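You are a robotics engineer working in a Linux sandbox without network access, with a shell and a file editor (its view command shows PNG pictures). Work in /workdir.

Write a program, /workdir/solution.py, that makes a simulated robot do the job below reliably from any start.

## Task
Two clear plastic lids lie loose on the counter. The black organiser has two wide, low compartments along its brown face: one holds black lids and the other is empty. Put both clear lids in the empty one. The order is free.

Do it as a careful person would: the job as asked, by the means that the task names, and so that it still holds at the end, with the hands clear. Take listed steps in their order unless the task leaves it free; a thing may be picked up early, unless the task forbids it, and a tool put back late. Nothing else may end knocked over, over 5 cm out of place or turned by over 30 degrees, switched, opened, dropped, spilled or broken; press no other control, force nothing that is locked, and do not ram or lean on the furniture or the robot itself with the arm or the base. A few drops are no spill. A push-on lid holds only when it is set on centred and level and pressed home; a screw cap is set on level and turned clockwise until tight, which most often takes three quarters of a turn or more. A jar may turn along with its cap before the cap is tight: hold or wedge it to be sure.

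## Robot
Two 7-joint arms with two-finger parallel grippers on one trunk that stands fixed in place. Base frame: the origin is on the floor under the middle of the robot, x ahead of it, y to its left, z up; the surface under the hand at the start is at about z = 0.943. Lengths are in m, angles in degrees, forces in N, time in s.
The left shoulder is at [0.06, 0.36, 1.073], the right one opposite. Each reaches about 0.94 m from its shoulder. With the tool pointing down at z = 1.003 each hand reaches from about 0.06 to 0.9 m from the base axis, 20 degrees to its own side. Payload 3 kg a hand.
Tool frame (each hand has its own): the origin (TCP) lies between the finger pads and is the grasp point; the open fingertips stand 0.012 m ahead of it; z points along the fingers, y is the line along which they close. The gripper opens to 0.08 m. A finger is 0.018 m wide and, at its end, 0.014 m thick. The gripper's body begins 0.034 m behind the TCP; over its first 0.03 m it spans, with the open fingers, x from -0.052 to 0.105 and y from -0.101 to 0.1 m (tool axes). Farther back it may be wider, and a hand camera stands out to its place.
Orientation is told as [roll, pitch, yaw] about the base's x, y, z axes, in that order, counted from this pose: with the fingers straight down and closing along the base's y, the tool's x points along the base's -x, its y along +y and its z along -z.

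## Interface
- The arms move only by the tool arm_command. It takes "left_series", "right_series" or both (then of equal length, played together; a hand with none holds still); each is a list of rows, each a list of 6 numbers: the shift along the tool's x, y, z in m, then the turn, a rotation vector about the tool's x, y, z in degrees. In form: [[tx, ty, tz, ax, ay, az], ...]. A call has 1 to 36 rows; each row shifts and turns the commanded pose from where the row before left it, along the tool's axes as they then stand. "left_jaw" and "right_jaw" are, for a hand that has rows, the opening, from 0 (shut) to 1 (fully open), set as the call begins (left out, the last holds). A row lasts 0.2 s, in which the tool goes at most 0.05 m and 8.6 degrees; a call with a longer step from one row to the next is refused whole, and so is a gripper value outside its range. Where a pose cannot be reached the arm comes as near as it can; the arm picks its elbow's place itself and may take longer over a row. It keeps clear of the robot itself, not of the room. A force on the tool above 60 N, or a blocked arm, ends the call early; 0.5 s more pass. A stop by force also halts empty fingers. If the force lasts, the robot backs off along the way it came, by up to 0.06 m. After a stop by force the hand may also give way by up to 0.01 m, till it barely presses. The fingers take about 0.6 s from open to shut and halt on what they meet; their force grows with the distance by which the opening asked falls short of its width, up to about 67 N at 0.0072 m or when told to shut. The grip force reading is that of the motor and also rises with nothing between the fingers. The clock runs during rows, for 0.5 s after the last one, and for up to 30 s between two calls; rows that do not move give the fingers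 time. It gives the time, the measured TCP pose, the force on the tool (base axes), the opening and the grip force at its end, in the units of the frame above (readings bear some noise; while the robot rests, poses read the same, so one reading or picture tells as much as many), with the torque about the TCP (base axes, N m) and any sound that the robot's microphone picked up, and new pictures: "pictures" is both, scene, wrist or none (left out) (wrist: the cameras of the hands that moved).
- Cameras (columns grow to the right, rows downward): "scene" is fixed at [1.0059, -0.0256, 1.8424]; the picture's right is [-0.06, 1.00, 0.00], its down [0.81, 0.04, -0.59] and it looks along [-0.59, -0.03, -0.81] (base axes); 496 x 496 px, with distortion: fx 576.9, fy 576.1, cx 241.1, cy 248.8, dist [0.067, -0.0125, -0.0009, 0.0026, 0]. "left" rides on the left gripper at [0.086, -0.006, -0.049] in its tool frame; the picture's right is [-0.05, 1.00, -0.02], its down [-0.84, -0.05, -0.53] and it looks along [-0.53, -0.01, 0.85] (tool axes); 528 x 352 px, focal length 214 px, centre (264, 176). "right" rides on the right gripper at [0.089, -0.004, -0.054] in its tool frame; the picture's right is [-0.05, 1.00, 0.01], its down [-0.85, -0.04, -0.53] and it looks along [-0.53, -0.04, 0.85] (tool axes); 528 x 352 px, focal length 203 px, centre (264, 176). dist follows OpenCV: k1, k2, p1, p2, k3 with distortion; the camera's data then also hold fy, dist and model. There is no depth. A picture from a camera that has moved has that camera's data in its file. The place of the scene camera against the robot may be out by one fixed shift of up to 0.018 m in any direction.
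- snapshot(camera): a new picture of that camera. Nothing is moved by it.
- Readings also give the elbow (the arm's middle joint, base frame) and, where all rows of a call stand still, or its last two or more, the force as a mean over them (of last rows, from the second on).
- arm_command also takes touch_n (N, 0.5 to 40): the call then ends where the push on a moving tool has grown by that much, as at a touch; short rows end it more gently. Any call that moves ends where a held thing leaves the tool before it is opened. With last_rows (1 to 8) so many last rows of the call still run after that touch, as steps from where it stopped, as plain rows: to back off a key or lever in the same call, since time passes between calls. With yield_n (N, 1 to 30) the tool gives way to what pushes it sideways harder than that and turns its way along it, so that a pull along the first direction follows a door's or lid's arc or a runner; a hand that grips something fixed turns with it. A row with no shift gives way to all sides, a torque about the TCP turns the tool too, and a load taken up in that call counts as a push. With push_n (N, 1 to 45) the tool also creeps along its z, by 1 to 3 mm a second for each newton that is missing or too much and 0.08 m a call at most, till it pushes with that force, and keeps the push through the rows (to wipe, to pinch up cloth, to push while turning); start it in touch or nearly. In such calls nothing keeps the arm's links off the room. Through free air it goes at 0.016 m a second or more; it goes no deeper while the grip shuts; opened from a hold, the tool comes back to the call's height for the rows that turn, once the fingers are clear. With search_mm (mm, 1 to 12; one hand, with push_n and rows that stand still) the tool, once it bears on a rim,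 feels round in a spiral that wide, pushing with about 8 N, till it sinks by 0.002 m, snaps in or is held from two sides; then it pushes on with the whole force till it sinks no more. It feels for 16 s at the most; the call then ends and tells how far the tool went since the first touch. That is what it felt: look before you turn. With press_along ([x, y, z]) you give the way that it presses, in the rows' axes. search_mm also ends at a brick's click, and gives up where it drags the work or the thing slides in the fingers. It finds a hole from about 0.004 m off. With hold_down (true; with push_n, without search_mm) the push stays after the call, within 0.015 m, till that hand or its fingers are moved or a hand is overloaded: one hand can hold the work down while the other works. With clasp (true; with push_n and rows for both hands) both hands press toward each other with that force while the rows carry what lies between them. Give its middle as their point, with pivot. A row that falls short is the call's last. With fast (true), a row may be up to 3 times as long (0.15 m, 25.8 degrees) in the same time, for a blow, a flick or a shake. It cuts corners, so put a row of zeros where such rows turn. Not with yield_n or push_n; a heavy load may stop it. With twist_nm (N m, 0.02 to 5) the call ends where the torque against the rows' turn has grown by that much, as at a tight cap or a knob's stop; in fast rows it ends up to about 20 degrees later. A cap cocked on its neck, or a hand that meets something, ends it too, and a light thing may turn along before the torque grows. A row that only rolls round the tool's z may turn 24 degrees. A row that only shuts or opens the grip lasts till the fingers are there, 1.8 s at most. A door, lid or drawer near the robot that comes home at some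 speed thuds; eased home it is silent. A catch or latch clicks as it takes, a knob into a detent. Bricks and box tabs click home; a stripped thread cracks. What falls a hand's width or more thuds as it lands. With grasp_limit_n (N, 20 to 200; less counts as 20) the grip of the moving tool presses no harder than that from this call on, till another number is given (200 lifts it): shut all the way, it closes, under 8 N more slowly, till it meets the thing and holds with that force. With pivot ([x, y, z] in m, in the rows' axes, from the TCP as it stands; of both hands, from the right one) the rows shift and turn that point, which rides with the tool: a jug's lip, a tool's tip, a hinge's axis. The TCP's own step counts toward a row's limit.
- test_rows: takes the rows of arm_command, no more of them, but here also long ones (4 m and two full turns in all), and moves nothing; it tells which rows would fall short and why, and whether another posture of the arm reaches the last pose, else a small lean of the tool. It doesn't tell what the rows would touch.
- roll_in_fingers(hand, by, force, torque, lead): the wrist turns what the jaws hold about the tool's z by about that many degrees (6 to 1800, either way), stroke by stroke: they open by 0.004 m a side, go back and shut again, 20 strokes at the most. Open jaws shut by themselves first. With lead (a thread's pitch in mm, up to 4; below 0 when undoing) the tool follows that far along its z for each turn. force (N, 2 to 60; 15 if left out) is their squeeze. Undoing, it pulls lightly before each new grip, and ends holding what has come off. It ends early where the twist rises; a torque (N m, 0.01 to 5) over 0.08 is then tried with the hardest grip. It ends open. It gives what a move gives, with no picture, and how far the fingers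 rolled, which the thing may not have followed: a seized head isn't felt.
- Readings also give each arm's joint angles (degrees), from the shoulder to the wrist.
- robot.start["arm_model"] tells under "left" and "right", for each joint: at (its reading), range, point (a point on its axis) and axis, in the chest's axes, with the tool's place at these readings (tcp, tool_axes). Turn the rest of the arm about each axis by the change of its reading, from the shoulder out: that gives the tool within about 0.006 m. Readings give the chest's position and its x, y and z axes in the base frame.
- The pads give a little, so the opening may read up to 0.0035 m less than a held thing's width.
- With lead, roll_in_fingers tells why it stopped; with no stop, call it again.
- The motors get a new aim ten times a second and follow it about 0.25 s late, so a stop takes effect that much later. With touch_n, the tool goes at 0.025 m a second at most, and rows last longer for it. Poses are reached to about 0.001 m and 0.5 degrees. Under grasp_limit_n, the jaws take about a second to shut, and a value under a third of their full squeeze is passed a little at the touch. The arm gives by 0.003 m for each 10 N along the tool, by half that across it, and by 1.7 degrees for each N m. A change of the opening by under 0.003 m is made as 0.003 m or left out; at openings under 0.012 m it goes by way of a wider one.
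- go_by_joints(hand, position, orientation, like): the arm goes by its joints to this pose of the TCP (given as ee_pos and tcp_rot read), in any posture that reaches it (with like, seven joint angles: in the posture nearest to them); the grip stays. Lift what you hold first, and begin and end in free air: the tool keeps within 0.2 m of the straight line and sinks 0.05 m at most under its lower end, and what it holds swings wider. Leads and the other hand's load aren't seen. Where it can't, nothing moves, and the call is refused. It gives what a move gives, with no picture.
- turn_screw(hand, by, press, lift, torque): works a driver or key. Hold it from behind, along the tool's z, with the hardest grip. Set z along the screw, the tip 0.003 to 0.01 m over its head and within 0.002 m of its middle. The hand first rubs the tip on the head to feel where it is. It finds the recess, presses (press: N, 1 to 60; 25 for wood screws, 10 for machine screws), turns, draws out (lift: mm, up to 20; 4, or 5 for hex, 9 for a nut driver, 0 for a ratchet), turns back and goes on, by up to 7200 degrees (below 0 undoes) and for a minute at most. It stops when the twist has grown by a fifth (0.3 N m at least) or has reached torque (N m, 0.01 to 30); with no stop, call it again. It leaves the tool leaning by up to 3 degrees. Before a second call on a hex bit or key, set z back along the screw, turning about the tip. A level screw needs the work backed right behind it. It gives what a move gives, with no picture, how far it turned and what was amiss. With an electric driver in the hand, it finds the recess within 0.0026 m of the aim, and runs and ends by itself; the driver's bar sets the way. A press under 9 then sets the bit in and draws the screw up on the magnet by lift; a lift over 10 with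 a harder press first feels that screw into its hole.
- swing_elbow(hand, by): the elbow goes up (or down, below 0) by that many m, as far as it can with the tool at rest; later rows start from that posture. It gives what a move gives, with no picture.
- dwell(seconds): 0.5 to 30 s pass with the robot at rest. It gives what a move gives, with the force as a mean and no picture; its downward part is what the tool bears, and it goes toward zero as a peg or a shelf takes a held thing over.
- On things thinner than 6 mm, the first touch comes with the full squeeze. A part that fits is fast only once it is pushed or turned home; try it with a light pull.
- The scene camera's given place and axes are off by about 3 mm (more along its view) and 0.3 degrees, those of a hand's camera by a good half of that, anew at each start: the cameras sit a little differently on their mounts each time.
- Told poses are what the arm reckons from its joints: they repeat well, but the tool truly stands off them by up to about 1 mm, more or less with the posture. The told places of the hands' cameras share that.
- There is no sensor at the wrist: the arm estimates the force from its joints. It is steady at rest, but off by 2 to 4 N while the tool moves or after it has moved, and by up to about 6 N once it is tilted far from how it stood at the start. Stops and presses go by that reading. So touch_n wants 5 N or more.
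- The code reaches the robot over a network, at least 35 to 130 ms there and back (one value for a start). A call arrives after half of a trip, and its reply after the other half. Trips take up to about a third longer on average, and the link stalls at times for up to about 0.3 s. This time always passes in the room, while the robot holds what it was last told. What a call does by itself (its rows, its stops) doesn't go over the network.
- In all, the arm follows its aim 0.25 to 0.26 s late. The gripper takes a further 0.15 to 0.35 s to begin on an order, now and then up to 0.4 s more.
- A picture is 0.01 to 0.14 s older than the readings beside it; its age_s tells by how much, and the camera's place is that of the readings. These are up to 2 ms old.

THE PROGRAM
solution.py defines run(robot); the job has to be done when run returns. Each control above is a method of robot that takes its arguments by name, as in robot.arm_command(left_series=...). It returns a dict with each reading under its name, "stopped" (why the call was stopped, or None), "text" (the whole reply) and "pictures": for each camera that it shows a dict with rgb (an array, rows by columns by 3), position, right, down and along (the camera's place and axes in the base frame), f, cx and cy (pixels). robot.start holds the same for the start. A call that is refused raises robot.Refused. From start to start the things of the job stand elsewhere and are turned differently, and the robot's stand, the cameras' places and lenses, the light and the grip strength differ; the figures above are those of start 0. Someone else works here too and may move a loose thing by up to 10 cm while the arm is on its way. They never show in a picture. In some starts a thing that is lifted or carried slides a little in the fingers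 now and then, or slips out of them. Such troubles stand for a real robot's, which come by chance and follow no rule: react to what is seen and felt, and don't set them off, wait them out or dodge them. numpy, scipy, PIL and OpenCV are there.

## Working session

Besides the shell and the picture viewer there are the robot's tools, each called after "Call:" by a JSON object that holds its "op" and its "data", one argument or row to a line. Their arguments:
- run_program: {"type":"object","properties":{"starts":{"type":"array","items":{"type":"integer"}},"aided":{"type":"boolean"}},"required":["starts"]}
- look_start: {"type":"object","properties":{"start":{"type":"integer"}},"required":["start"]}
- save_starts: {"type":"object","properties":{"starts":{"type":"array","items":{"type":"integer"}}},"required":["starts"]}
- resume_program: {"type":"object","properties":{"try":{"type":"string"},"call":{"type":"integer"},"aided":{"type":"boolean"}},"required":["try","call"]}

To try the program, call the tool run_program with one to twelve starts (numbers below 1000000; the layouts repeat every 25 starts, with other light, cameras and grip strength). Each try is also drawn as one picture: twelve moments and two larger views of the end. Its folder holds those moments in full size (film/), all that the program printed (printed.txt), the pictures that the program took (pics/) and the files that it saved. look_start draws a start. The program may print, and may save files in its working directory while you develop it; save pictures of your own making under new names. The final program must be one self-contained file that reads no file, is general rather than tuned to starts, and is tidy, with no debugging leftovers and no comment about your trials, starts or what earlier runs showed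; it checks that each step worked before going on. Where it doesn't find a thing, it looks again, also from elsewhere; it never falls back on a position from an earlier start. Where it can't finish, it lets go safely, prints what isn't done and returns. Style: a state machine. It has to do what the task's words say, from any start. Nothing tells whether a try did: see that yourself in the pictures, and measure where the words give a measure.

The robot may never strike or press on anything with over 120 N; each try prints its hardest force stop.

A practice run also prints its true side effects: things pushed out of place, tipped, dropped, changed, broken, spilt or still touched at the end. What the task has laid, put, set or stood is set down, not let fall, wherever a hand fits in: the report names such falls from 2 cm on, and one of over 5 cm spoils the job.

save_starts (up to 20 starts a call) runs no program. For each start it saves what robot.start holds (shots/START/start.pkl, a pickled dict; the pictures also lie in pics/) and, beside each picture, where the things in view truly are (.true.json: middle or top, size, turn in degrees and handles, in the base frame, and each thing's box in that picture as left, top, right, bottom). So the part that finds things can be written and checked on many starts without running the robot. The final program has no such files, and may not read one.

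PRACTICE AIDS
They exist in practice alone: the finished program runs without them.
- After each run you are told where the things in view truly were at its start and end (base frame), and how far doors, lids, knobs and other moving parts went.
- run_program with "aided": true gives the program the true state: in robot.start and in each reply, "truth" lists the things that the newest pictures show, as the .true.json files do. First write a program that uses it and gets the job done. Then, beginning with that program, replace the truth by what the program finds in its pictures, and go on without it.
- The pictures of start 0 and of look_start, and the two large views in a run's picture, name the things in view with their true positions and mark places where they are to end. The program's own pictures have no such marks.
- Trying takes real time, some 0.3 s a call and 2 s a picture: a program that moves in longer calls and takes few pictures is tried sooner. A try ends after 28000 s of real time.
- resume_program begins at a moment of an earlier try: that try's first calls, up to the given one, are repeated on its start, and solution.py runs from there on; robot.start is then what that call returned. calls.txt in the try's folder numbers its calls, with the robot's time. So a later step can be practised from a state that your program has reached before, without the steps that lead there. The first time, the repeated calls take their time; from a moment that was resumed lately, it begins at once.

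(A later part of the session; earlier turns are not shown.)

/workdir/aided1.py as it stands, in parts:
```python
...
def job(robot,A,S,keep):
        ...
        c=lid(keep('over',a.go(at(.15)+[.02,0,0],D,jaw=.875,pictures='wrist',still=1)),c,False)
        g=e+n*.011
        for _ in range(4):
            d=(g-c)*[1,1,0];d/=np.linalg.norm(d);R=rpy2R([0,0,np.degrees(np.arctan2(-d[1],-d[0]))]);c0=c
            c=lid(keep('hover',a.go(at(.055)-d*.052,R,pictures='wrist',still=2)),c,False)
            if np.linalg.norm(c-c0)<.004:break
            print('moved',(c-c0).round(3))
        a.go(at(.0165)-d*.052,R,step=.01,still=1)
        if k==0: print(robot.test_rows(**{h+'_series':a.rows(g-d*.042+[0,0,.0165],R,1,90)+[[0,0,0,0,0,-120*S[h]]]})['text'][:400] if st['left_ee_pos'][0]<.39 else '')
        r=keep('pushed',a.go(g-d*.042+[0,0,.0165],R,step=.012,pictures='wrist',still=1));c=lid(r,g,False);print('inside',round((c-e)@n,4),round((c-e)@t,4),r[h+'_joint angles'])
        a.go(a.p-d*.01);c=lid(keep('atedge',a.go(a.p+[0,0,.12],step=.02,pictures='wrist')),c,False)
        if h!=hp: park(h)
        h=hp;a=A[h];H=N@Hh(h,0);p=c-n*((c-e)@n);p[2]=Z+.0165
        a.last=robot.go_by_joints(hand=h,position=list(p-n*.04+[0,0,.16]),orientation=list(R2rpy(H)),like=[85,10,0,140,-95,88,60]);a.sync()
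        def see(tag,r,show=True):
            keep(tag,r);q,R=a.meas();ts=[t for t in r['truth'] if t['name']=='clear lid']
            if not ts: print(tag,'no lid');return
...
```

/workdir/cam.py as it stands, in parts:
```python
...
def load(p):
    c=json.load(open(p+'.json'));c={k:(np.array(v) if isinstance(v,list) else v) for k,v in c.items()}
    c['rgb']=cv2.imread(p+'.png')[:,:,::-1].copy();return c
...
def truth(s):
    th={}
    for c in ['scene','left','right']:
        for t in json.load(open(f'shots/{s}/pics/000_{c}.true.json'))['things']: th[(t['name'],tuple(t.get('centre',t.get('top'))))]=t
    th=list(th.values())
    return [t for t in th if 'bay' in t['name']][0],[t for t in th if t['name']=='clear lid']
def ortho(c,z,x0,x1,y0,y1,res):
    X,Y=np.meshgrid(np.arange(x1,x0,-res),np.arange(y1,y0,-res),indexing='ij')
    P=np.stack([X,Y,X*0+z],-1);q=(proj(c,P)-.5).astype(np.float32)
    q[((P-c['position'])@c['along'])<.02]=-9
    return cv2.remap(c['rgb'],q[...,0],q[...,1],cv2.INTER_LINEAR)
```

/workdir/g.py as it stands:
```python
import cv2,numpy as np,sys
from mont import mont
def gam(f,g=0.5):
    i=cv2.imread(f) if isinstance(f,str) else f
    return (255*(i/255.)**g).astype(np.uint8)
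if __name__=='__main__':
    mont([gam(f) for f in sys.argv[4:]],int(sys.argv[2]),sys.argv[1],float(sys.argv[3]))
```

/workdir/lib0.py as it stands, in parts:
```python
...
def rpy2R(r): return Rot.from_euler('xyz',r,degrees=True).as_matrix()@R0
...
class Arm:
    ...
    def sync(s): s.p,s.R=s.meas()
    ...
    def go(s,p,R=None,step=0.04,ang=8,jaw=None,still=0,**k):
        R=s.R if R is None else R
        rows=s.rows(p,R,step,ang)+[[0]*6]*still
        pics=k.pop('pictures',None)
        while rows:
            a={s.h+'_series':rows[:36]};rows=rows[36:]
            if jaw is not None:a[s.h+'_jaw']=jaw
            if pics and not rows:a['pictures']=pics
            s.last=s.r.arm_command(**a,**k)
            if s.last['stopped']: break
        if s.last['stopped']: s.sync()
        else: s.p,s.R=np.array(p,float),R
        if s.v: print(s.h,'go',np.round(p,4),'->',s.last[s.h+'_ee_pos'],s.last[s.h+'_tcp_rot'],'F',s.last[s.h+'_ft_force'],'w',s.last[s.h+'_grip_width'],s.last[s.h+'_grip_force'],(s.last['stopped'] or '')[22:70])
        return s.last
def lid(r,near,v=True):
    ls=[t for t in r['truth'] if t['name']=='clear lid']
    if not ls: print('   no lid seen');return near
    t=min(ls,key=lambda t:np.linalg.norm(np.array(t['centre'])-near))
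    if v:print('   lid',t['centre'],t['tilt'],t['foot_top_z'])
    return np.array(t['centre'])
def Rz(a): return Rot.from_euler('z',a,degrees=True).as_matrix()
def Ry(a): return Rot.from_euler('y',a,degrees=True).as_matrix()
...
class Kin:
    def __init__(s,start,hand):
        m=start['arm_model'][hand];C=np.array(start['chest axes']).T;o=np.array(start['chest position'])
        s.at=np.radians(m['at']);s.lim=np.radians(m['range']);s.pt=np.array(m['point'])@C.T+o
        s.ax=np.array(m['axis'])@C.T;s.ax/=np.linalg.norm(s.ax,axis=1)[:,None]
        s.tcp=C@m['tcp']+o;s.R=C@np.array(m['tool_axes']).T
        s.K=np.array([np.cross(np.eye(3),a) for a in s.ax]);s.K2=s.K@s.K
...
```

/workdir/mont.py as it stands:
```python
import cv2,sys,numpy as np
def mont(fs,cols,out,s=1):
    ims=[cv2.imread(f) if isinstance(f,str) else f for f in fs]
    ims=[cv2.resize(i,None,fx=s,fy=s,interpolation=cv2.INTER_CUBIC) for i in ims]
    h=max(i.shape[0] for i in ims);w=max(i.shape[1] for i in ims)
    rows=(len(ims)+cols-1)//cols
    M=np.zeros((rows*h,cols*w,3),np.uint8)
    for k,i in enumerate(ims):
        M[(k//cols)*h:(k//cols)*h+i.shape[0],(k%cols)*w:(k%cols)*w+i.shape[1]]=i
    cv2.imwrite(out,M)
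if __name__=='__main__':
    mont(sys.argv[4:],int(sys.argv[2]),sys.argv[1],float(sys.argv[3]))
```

View /workdir/v/a.jpg

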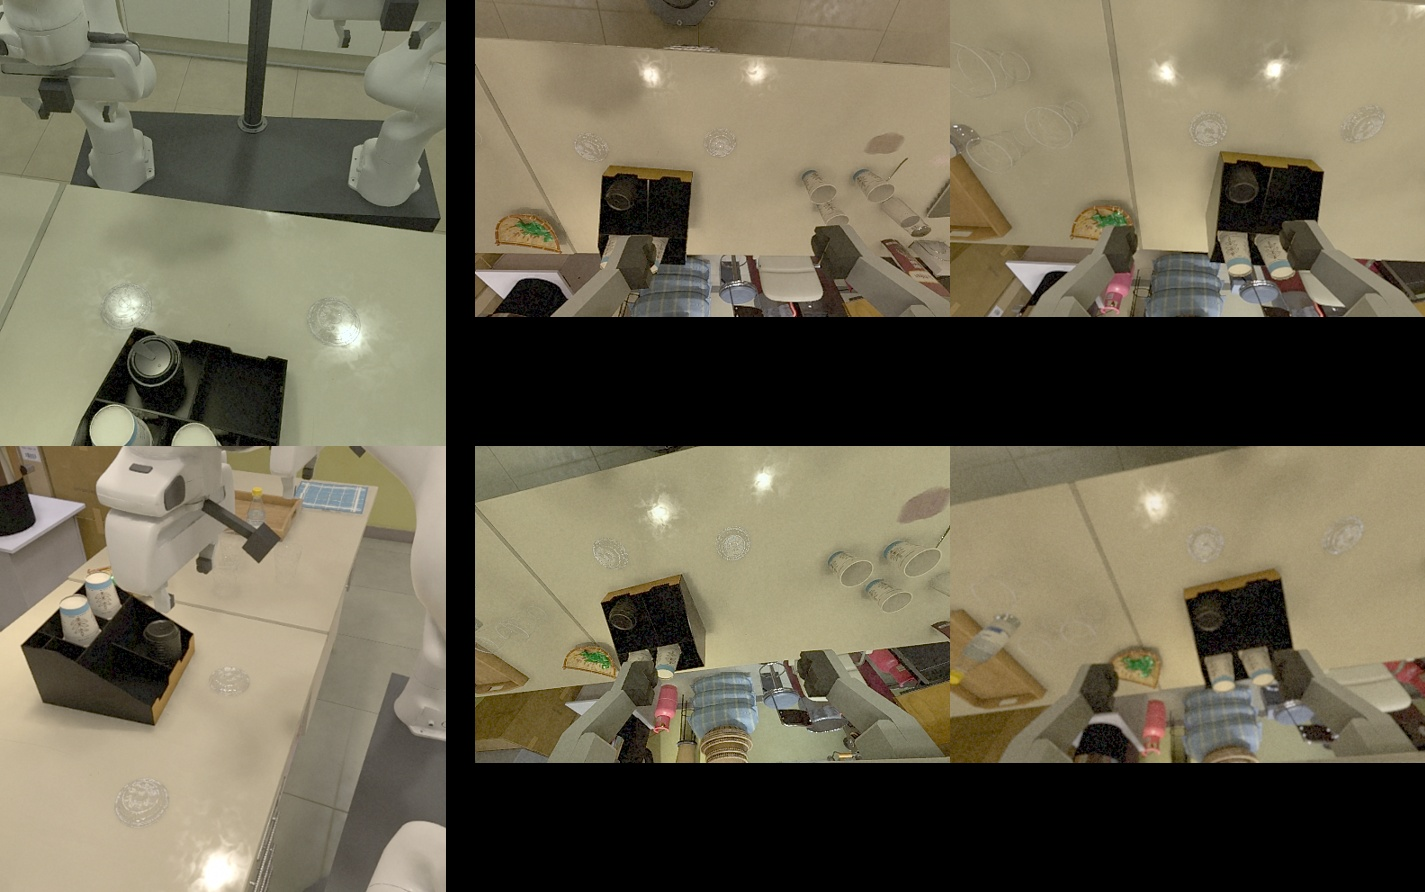

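```bash
cd /workdir && cat > t2.py <<'E'
from cam import *
from lib0 import *
np.set_printoptions(suppress=True,precision=3,linewidth=200)
for s in range(25):
    b,ls=truth(s);O=np.array(b['top']);B=Rz(b['yaw']+90)
    st=pickle.load(open(f'shots/{s}/start.pkl','rb'))
    print(s,O[:2],b['yaw']+90,b['size'],[(np.array(l['centre'][:2]),(B.T@(l['centre']-O))[:2],l['size'][0]) for l in ls].__repr__().replace('array',''),np.array(st['left_ee_pos']),np.array(st['right_ee_pos']))
print(st.keys(), st['pictures']['left'].keys(), st['pictures']['scene'].keys())
print(st['arm_model']['left']['range'],st['arm_model']['right']['range'])
E
python3 t2.py; python3 - <<'E'
import pickle,cv2,numpy as np
from g import gam
from mont import mont
L=pickle.load(open('/workdir/runs/009_start38/log.pkl','rb'))
ims=[]
for tag,r in L[4:]:
    for k,p in (r.get('pictures') or {}).items():
        i=gam(p['rgb'][:,:,::-1].copy(),.7);cv2.putText(i,tag,(5,20),0,.7,(0,0,255),2);ims.append(i)
print(len(ims));mont(ims[:12],3,'/workdir/v/a.jpg',.9)
E
```

```text
0 [ 0.733 -0.016] -9.0 [0.12, 0.132] [(([ 0.563, -0.234]), ([-0.134, -0.242]), 0.097), (([0.571, 0.155]), ([-0.187,  0.144]), 0.097)] [0.385 0.143 1.416] [ 0.46  -0.266  1.336]
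1 [ 0.904 -0.013] 2.0 [0.12, 0.132] [(([ 0.488, -0.219]), ([-0.423, -0.191]), 0.097), (([ 0.555, -0.068]), ([-0.351, -0.043]), 0.097)] [0.401 0.089 1.395] [ 0.432 -0.221  1.392]
2 [0.762 0.025] -5.0 [0.12, 0.132] [(([ 0.558, -0.168]), ([-0.186, -0.21 ]), 0.097), (([0.557, 0.119]), ([-0.212,  0.076]), 0.097)] [0.449 0.183 1.328] [ 0.447 -0.19   1.365]
3 [0.87  0.189] 9.0 [0.12, 0.132] [(([ 0.648, -0.084]), ([-0.262, -0.235]), 0.097), (([0.588, 0.107]), ([-0.291, -0.037]), 0.097)] [0.498 0.237 1.326] [ 0.471 -0.12   1.342]
4 [0.878 0.122] 5.0 [0.12, 0.132] [(([ 0.638, -0.023]), ([-0.252, -0.124]), 0.097), (([0.654, 0.117]), ([-0.224,  0.015]), 0.097)] [0.504 0.221 1.367] [ 0.451 -0.176  1.34 ]
5 [ 0.692 -0.029] -2.0 [0.12, 0.132] [(([ 0.527, -0.186]), ([-0.159, -0.163]), 0.097), (([0.38 , 0.078]), ([-0.316,  0.096]), 0.097)] [0.45  0.182 1.411] [ 0.433 -0.218  1.327]
6 [0.873 0.114] -15.0 [0.12, 0.132] [(([ 0.553, -0.22 ]), ([-0.223, -0.405]), 0.097), (([0.562, 0.147]), ([-0.309, -0.049]), 0.097)] [0.441 0.203 1.42 ] [ 0.444 -0.195  1.409]
7 [0.671 0.092] 10.0 [0.12, 0.132] [(([ 0.505, -0.051]), ([-0.188, -0.112]), 0.097), (([0.508, 0.309]), ([-0.123,  0.242]), 0.097)] [0.408 0.262 1.406] [ 0.396 -0.104  1.405]
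8 [0.821 0.2  ] 0.0 [0.12, 0.132] [(([ 0.559, -0.036]), ([-0.262, -0.236]), 0.097), (([0.647, 0.149]), ([-0.174, -0.051]), 0.097)] [0.434 0.218 1.352] [ 0.46  -0.154  1.391]
9 [0.855 0.127] -18.0 [0.12, 0.132] [(([0.621, 0.144]), ([-0.228, -0.056]), 0.097), (([0.623, 0.262]), ([-0.262,  0.057]), 0.097)] [0.564 0.398 1.338] [ 0.335 -0.03   1.414]
10 [0.733 0.075] 17.0 [0.12, 0.132] [(([ 0.568, -0.024]), ([-0.187, -0.046]), 0.097), (([0.46 , 0.256]), ([-0.208,  0.253]), 0.097)] [0.477 0.275 1.33 ] [ 0.479 -0.075  1.353]
11 [0.908 0.043] -25.0 [0.12, 0.132] [(([0.568, 0.02 ]), ([-0.298, -0.165]), 0.097), (([0.767, 0.191]), ([-0.19 ,  0.075]), 0.097)] [0.412 0.257 1.39 ] [ 0.46  -0.157  1.35 ]
12 [ 0.848 -0.062] 8.0 [0.12, 0.132] [(([ 0.63, -0.21]), ([-0.236, -0.116]), 0.097), (([ 0.701, -0.053]), ([-0.144,  0.029]), 0.097)] [0.405 0.063 1.36 ] [ 0.401 -0.273  1.41 ]
13 [0.642 0.024] -4.0 [0.12, 0.132] [(([ 0.335, -0.129]), ([-0.296, -0.174]), 0.097), (([0.327, 0.135]), ([-0.322,  0.089]), 0.097)] [0.475 0.257 1.355] [ 0.448 -0.186  1.353]
14 [ 0.834 -0.079] 9.0 [0.12, 0.132] [(([ 0.624, -0.011]), ([-0.197,  0.1  ]), 0.097), (([0.694, 0.205]), ([-0.094,  0.302]), 0.097)] [0.452 0.177 1.36 ] [ 0.442 -0.201  1.369]
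15 [0.862 0.163] 12.0 [0.12, 0.132] [(([0.671, 0.001]), ([-0.221, -0.119]), 0.097), (([0.565, 0.226]), ([-0.277,  0.123]), 0.097)] [0.514 0.381 1.337] [ 0.405 -0.066  1.374]
16 [ 0.839 -0.117] -15.0 [0.12, 0.132] [(([ 0.611, -0.369]), ([-0.155, -0.302]), 0.097), (([0.632, 0.113]), ([-0.259,  0.169]), 0.097)] [0.479 0.076 1.34 ] [ 0.484 -0.27   1.397]
17 [ 0.881 -0.02 ] 18.0 [0.12, 0.132] [(([ 0.646, -0.269]), ([-0.3  , -0.164]), 0.097), (([0.69 , 0.159]), ([-0.126,  0.229]), 0.097)] [0.46  0.153 1.31 ] [ 0.451 -0.178  1.402]
18 [ 0.94  -0.055] -20.0 [0.12, 0.132] [(([ 0.629, -0.226]), ([-0.234, -0.267]), 0.097), (([ 0.778, -0.036]), ([-0.159, -0.038]), 0.097)] [0.399 0.098 1.395] [ 0.505 -0.322  1.36 ]
19 [0.809 0.213] -15.0 [0.12, 0.132] [(([0.585, 0.003]), ([-0.162, -0.261]), 0.097), (([0.558, 0.292]), ([-0.263,  0.011]), 0.097)] [0.497 0.439 1.378] [ 0.331 -0.056  1.41 ]
20 [0.644 0.085] 11.0 [0.12, 0.132] [(([0.509, 0.029]), ([-0.143, -0.029]), 0.097), (([0.343, 0.186]), ([-0.276,  0.157]), 0.097)] [0.426 0.232 1.392] [ 0.47  -0.123  1.359]
21 [ 0.818 -0.089] 21.0 [0.12, 0.132] [(([ 0.666, -0.193]), ([-0.179, -0.043]), 0.097), (([ 0.622, -0.032]), ([-0.163,  0.123]), 0.097)] [0.502 0.155 1.331] [ 0.514 -0.33   1.319]
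22 [0.776 0.131] 2.0 [0.12, 0.132] [(([ 0.521, -0.154]), ([-0.265, -0.276]), 0.097), (([0.489, 0.246]), ([-0.283,  0.125]), 0.097)] [0.431 0.3   1.374] [ 0.458 -0.16   1.361]
23 [ 0.854 -0.076] -18.0 [0.12, 0.132] [(([ 0.591, -0.273]), ([-0.189, -0.269]), 0.097), (([0.611, 0.088]), ([-0.282,  0.081]), 0.097)] [0.458 0.16  1.352] [ 0.524 -0.242  1.348]
24 [0.935 0.151] -9.0 [0.12, 0.132] [(([0.763, 0.194]), ([-0.177,  0.016]), 0.097), (([0.663, 0.339]), ([-0.298,  0.143]), 0.097)] [0.469 0.348 1.331] [ 0.407 -0.049  1.358]
dict_keys(['stopped', 'text', 't', 'left_ee_pos', 'left_tcp_rot', 'left_ft_force', 'left_moment', 'left_grip_width', 'left_grip_force', 'left_joint angles', 'left_elbow', 'right_ee_pos', 'right_tcp_rot', 'right_ft_force', 'right_moment', 'right_grip_width', 'right_grip_force', 'right_joint angles', 'right_elbow', 'chest position', 'chest axes', 'pictures', 'arm_model']) dict_keys(['position', 'right', 'down', 'along', 'f', 'cx', 'cy', 'age_s', 'rgb']) dict_keys(['position', 'right', 'down', 'along', 'f', 'cx', 'cy', 'fy', 'dist', 'model', 'age_s', 'rgb'])
[[-164.0, 164.0], [-99.0, 99.0], [-164.0, 164.0], [6.0, 174.0], [-164.0, 164.0], [-33.0, 179.0], [-209.0, 119.0]] [[-164.0, 164.0], [-99.0, 99.0], [-164.0, 164.0], [6.0, 174.0], [-164.0, 164.0], [-33.0, 179.0], [-209.0, 119.0]]
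23
```

View /workdir/v/a.jpg

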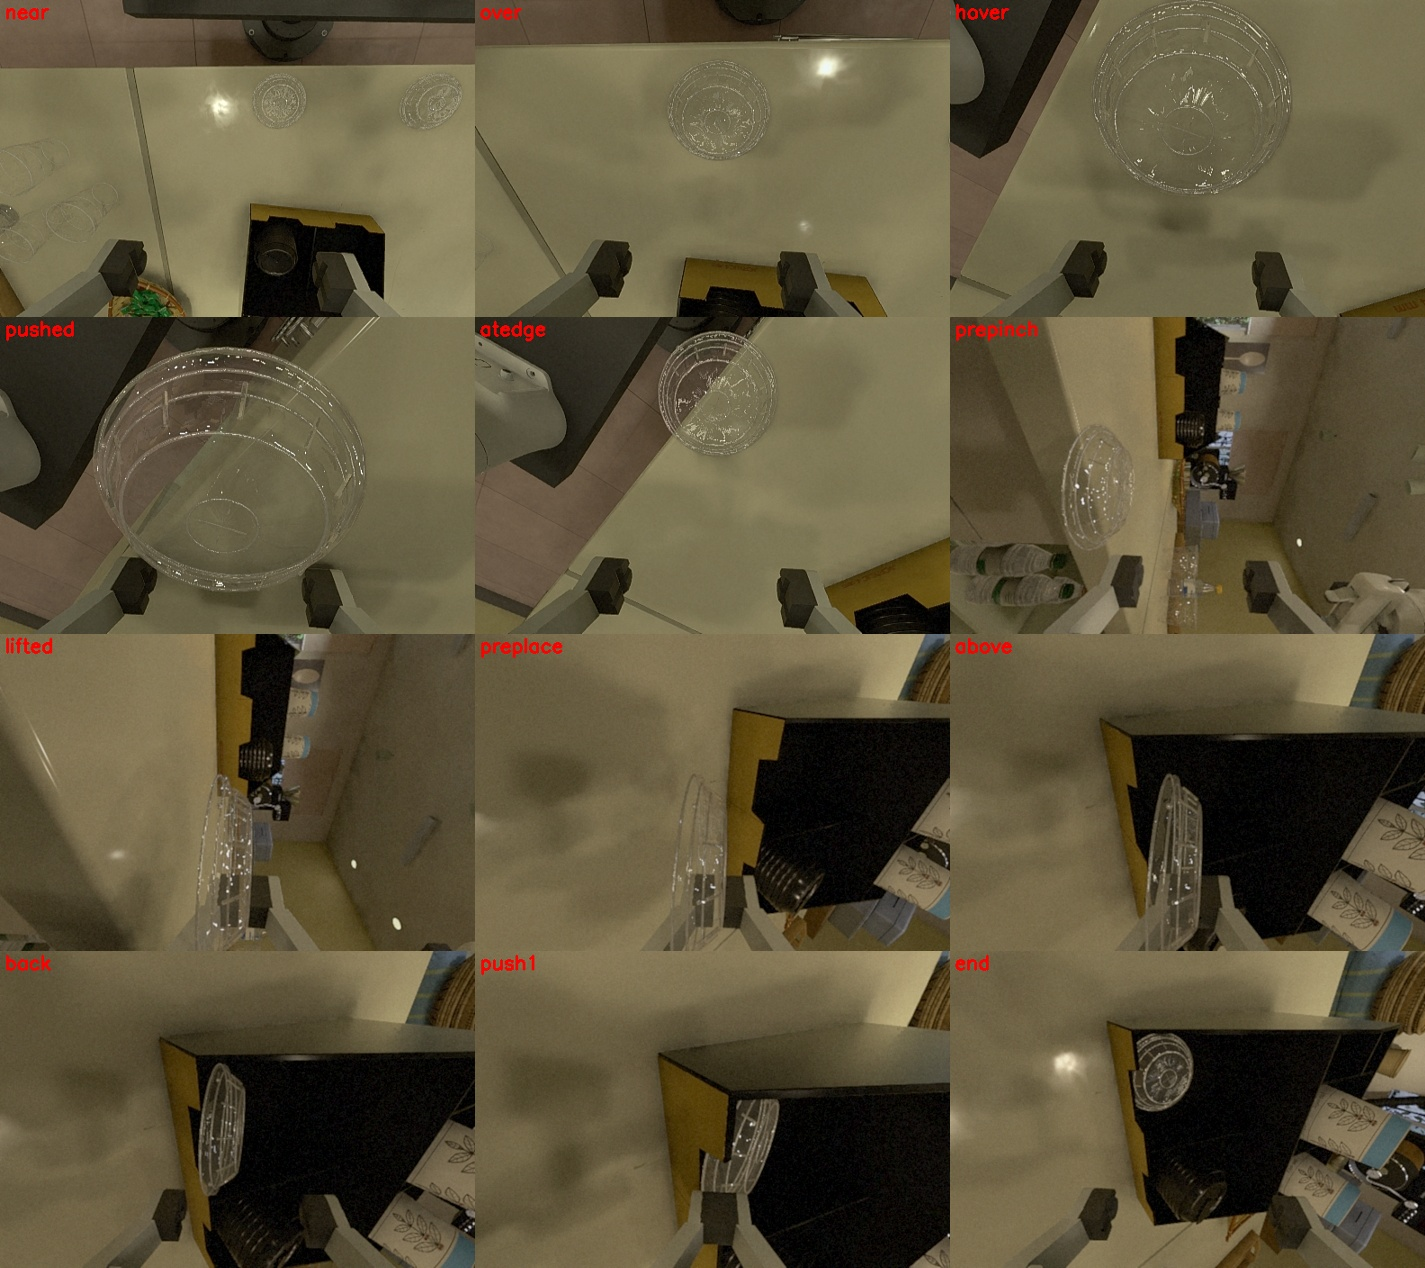

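```bash
cd /workdir && cat > t2.py <<'E'
from cam import *
from lib0 import *
np.set_printoptions(suppress=True,precision=3,linewidth=200)
for s in range(25):
    b,ls=truth(s);th={}
    for c in ['scene','left','right']:
        for t in json.load(open(f'shots/{s}/pics/000_{c}.true.json'))['things']: th[(t['name'],tuple(t.get('centre',t.get('top'))))]=t
    o=[t for t in th.values() if 'centre' in t and t['name']!='clear lid' and np.linalg.norm((Rz(b['yaw']+90).T@(np.array(t['centre'])-b['top']))[:2]-[.064,-.064])>.15]
    out=[]
    for l in ls:
        t=min(o,key=lambda t:np.linalg.norm(np.subtract(t['centre'],l['centre'])[:2]))
        out.append((t['name'],np.subtract(t['centre'],l['centre'])[:2],t['size'][2]))
    print(s,out)
E
python3 t2.py
```

```text
Traceback (most recent call last):
  File "/workdir/t2.py", line 11, in <module>
    t=min(o,key=lambda t:np.linalg.norm(np.subtract(t['centre'],l['centre'])[:2]))
ValueError: min() iterable argument is empty
```

```bash
cd /workdir && sed -i 's/    for l in ls:/    for l in (ls if o else []):/' t2.py && python3 t2.py | sed 's/array//g'
```

```text
0 []
1 []
2 []
3 []
4 []
5 []
6 []
7 []
8 []
9 [('paper cup', ([0.049, 0.431]), 0.092), ('paper cup', ([0.047, 0.313]), 0.092)]
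10 []
11 []
12 []
13 []
14 []
15 [('paper cup', ([-0.019,  0.51 ]), 0.092), ('paper cup', ([0.087, 0.285]), 0.092)]
16 []
17 []
18 []
19 [('paper cup', ([-0.028,  0.585]), 0.092), ('paper cup', ([-0.001,  0.296]), 0.092)]
20 []
21 [('clear plastic cup', ([-0.071, -0.3  ]), 0.105), ('clear plastic cup', ([-0.027, -0.461]), 0.105)]
22 []
23 []
24 []
```

```bash
cd /workdir && cat > t2.py <<'E'
from cam import *
from lib0 import *
from g import gam
from mont import mont
ims=[]
for s in range(25):
    b,ls=truth(s);st=pickle.load(open(f'shots/{s}/start.pkl','rb'));Z=b['top'][2]-.004
    L=ortho(st['pictures']['left'],Z,.2,1.0,0,.8,.004);R=ortho(st['pictures']['right'],Z,.2,1.0,-.8,0,.004)
    i=gam(np.hstack([L,R])[:,:,::-1].copy(),.6)
    for l in ls: cv2.circle(i,(int((.8-l['centre'][1])/.004),int((1-l['centre'][0])/.004)),int(.23/.004),(0,0,255),1)
    cv2.putText(i,str(s),(5,190),0,.7,(0,0,255),2);ims.append(i)
mont(ims,4,'v/a.jpg',.93)
E
python3 t2.py
```

```text
(no output)
```

View /workdir/v/a.jpg

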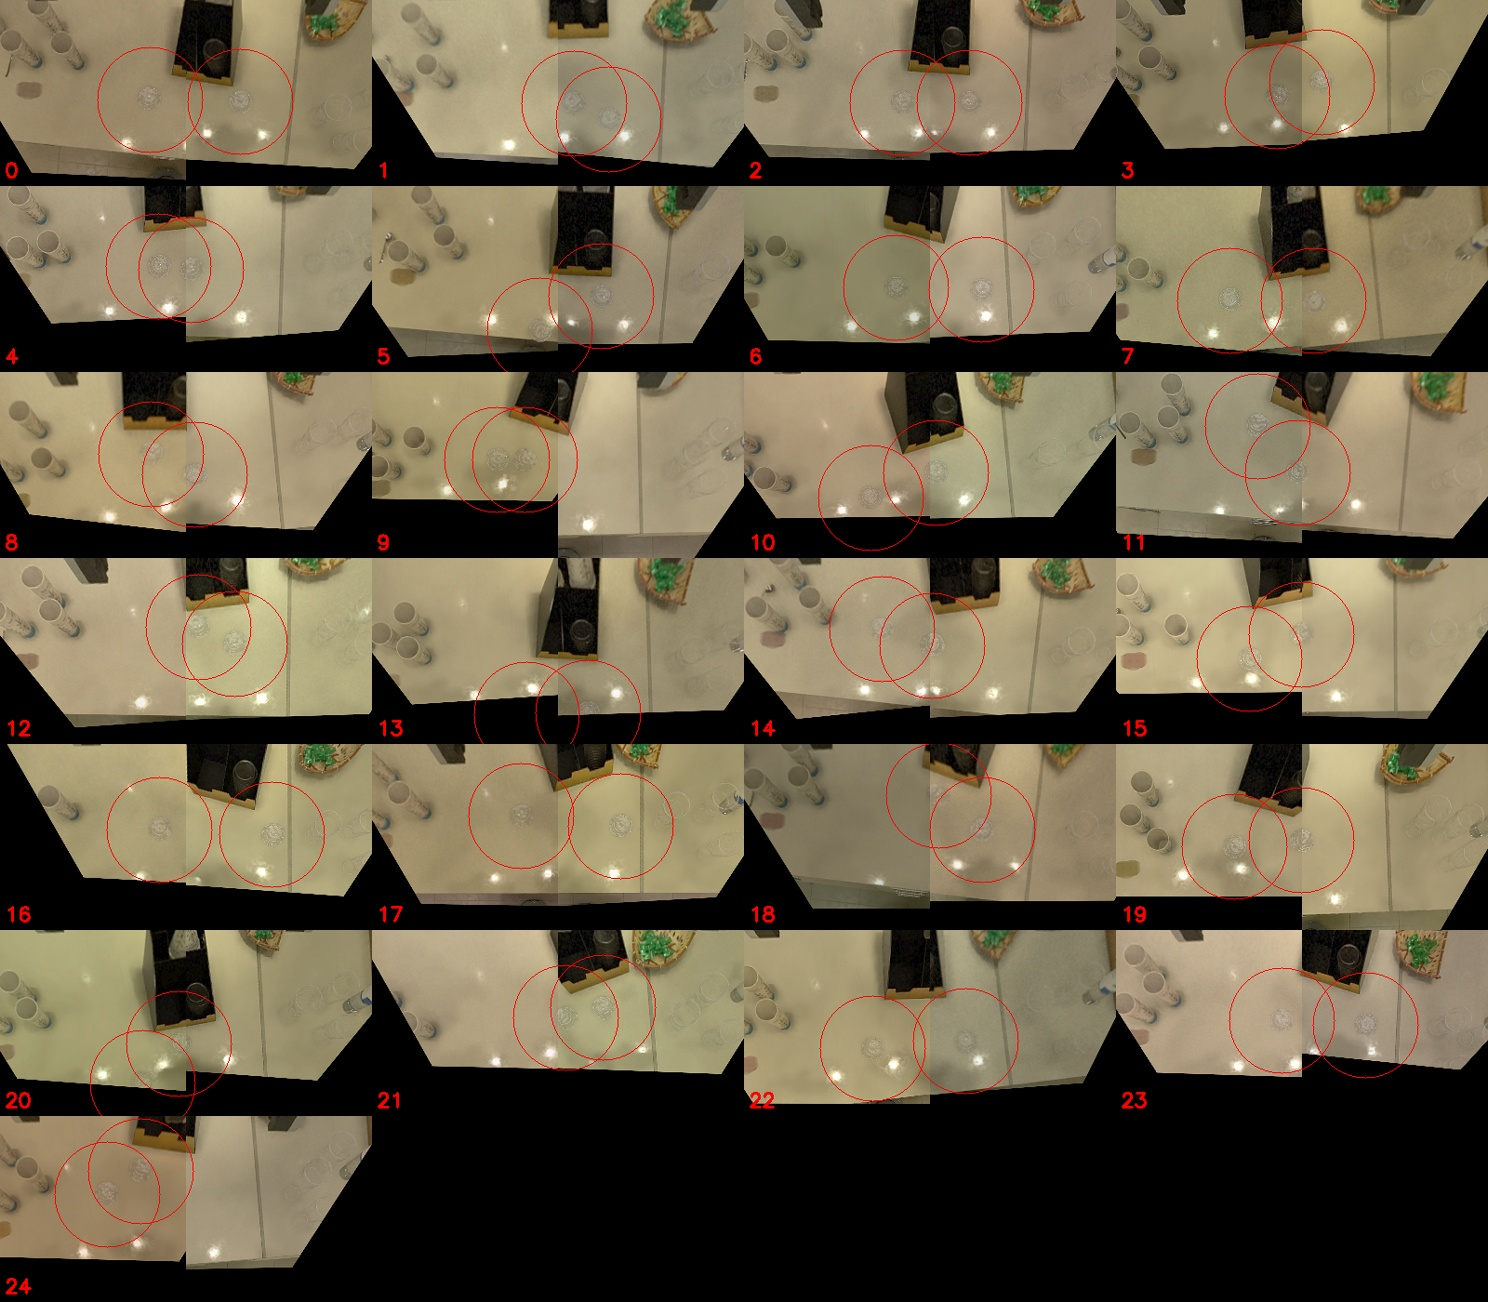

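```bash
cd /workdir && (cat lib0.py; cat <<'E'

np.set_printoptions(suppress=True)
def run(robot):
    A={h:Arm(robot,h) for h in('left','right')};S={'left':1,'right':-1};log=[]
    for a in A.values():a.v=False
    def keep(tag,r):
        log.append((tag,dict(r)));return r
    try: job(robot,A,S,keep)
    finally: pickle.dump(log,open('log.pkl','wb'))
def job(robot,A,S,keep):
    st=keep('start',robot.start);D=rpy2R([0,0,0])
    b=[t for t in st['truth'] if 'bay' in t['name']][0];O=np.array(b['top'])-[0,0,.004];B=Rz(b['yaw']+90);Z=O[2];W=lambda *p:O+B@np.array(p)
    lids=[np.array(t['centre']) for t in st['truth'] if t['name']=='clear lid']
    def both(tag,x,R):
        rows={h:a.rows([x,S[h]*.2,1.28],R) for h,a in A.items()};n=max(map(len,rows.values()))+2
        r=keep(tag,robot.arm_command(**{h+'_series':v+[[0]*6]*(n-len(v)) for h,v in rows.items()},pictures='wrist'))
        for a in A.values(): a.last=r;a.sync()
    both('far',.55,D);both('near',.36,Ry(10)@D)
    for h,a in A.items(): a.go([.38,S[h]*.42,1.3],D)
    for h,a in A.items():
        y=S[h]*.08
        a.go([.19,y,Z+.15],D,jaw=0);a.go([.19,y,Z],D,step=.02)
        r=a.go([.45,y,Z],D,step=.008,touch_n=8);keep('edge',r);print(h,'edge',r[h+'_ee_pos'],r[h+'_ft_force'],r['stopped'][:200]);x=a.p[0]
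        a.go(a.p-[.01,0,0],D);a.go(a.p+[0,0,.14])
        keep('edgeview',a.go([x+.03,y,Z+.14],D,pictures='wrist',still=2))
        ls=[np.array(t['centre']) for t in a.last['truth'] if t['name']=='clear lid']+lids
        y=max(np.arange(0,.3,.02)*S[h],key=lambda y:min(.12,min(np.linalg.norm(l[:2]-[x+.06,y]) for l in ls)))
        a.go([x+.06,y,Z+.05],D);r=a.go([x+.06,y,Z],D,step=.004,touch_n=7);keep('z',r);print(h,'z',round(r[h+'_ee_pos'][2]-Z,4),r[h+'_ft_force'])
        a.go(a.p+[0,0,.23],D,jaw=1)
        if h=='left': keep('org',a.go(W(-.12,-.03,.24),B@D,pictures='wrist',still=2))
        c=max(lids,key=lambda c:c[1]*S[h])
        c=lid(keep('over',a.go([c[0],c[1],Z+.19],D,pictures='wrist',still=2)),c,False)
        if (B.T@(c-O))[0]<-.17:
            c=lid(keep('low',a.go([c[0]+.02,c[1],Z+.1],B@D,pictures='wrist',still=2)),c,False)
            c=lid(keep('low',a.go(a.p,pictures='wrist',still=8)),c,False)
            a.go(a.p+[0,0,.15])
        a.go([.38,S[h]*.42,1.3],D)
E
) > solution.py; cp solution.py collect1.py
```

```text
(no output)
```

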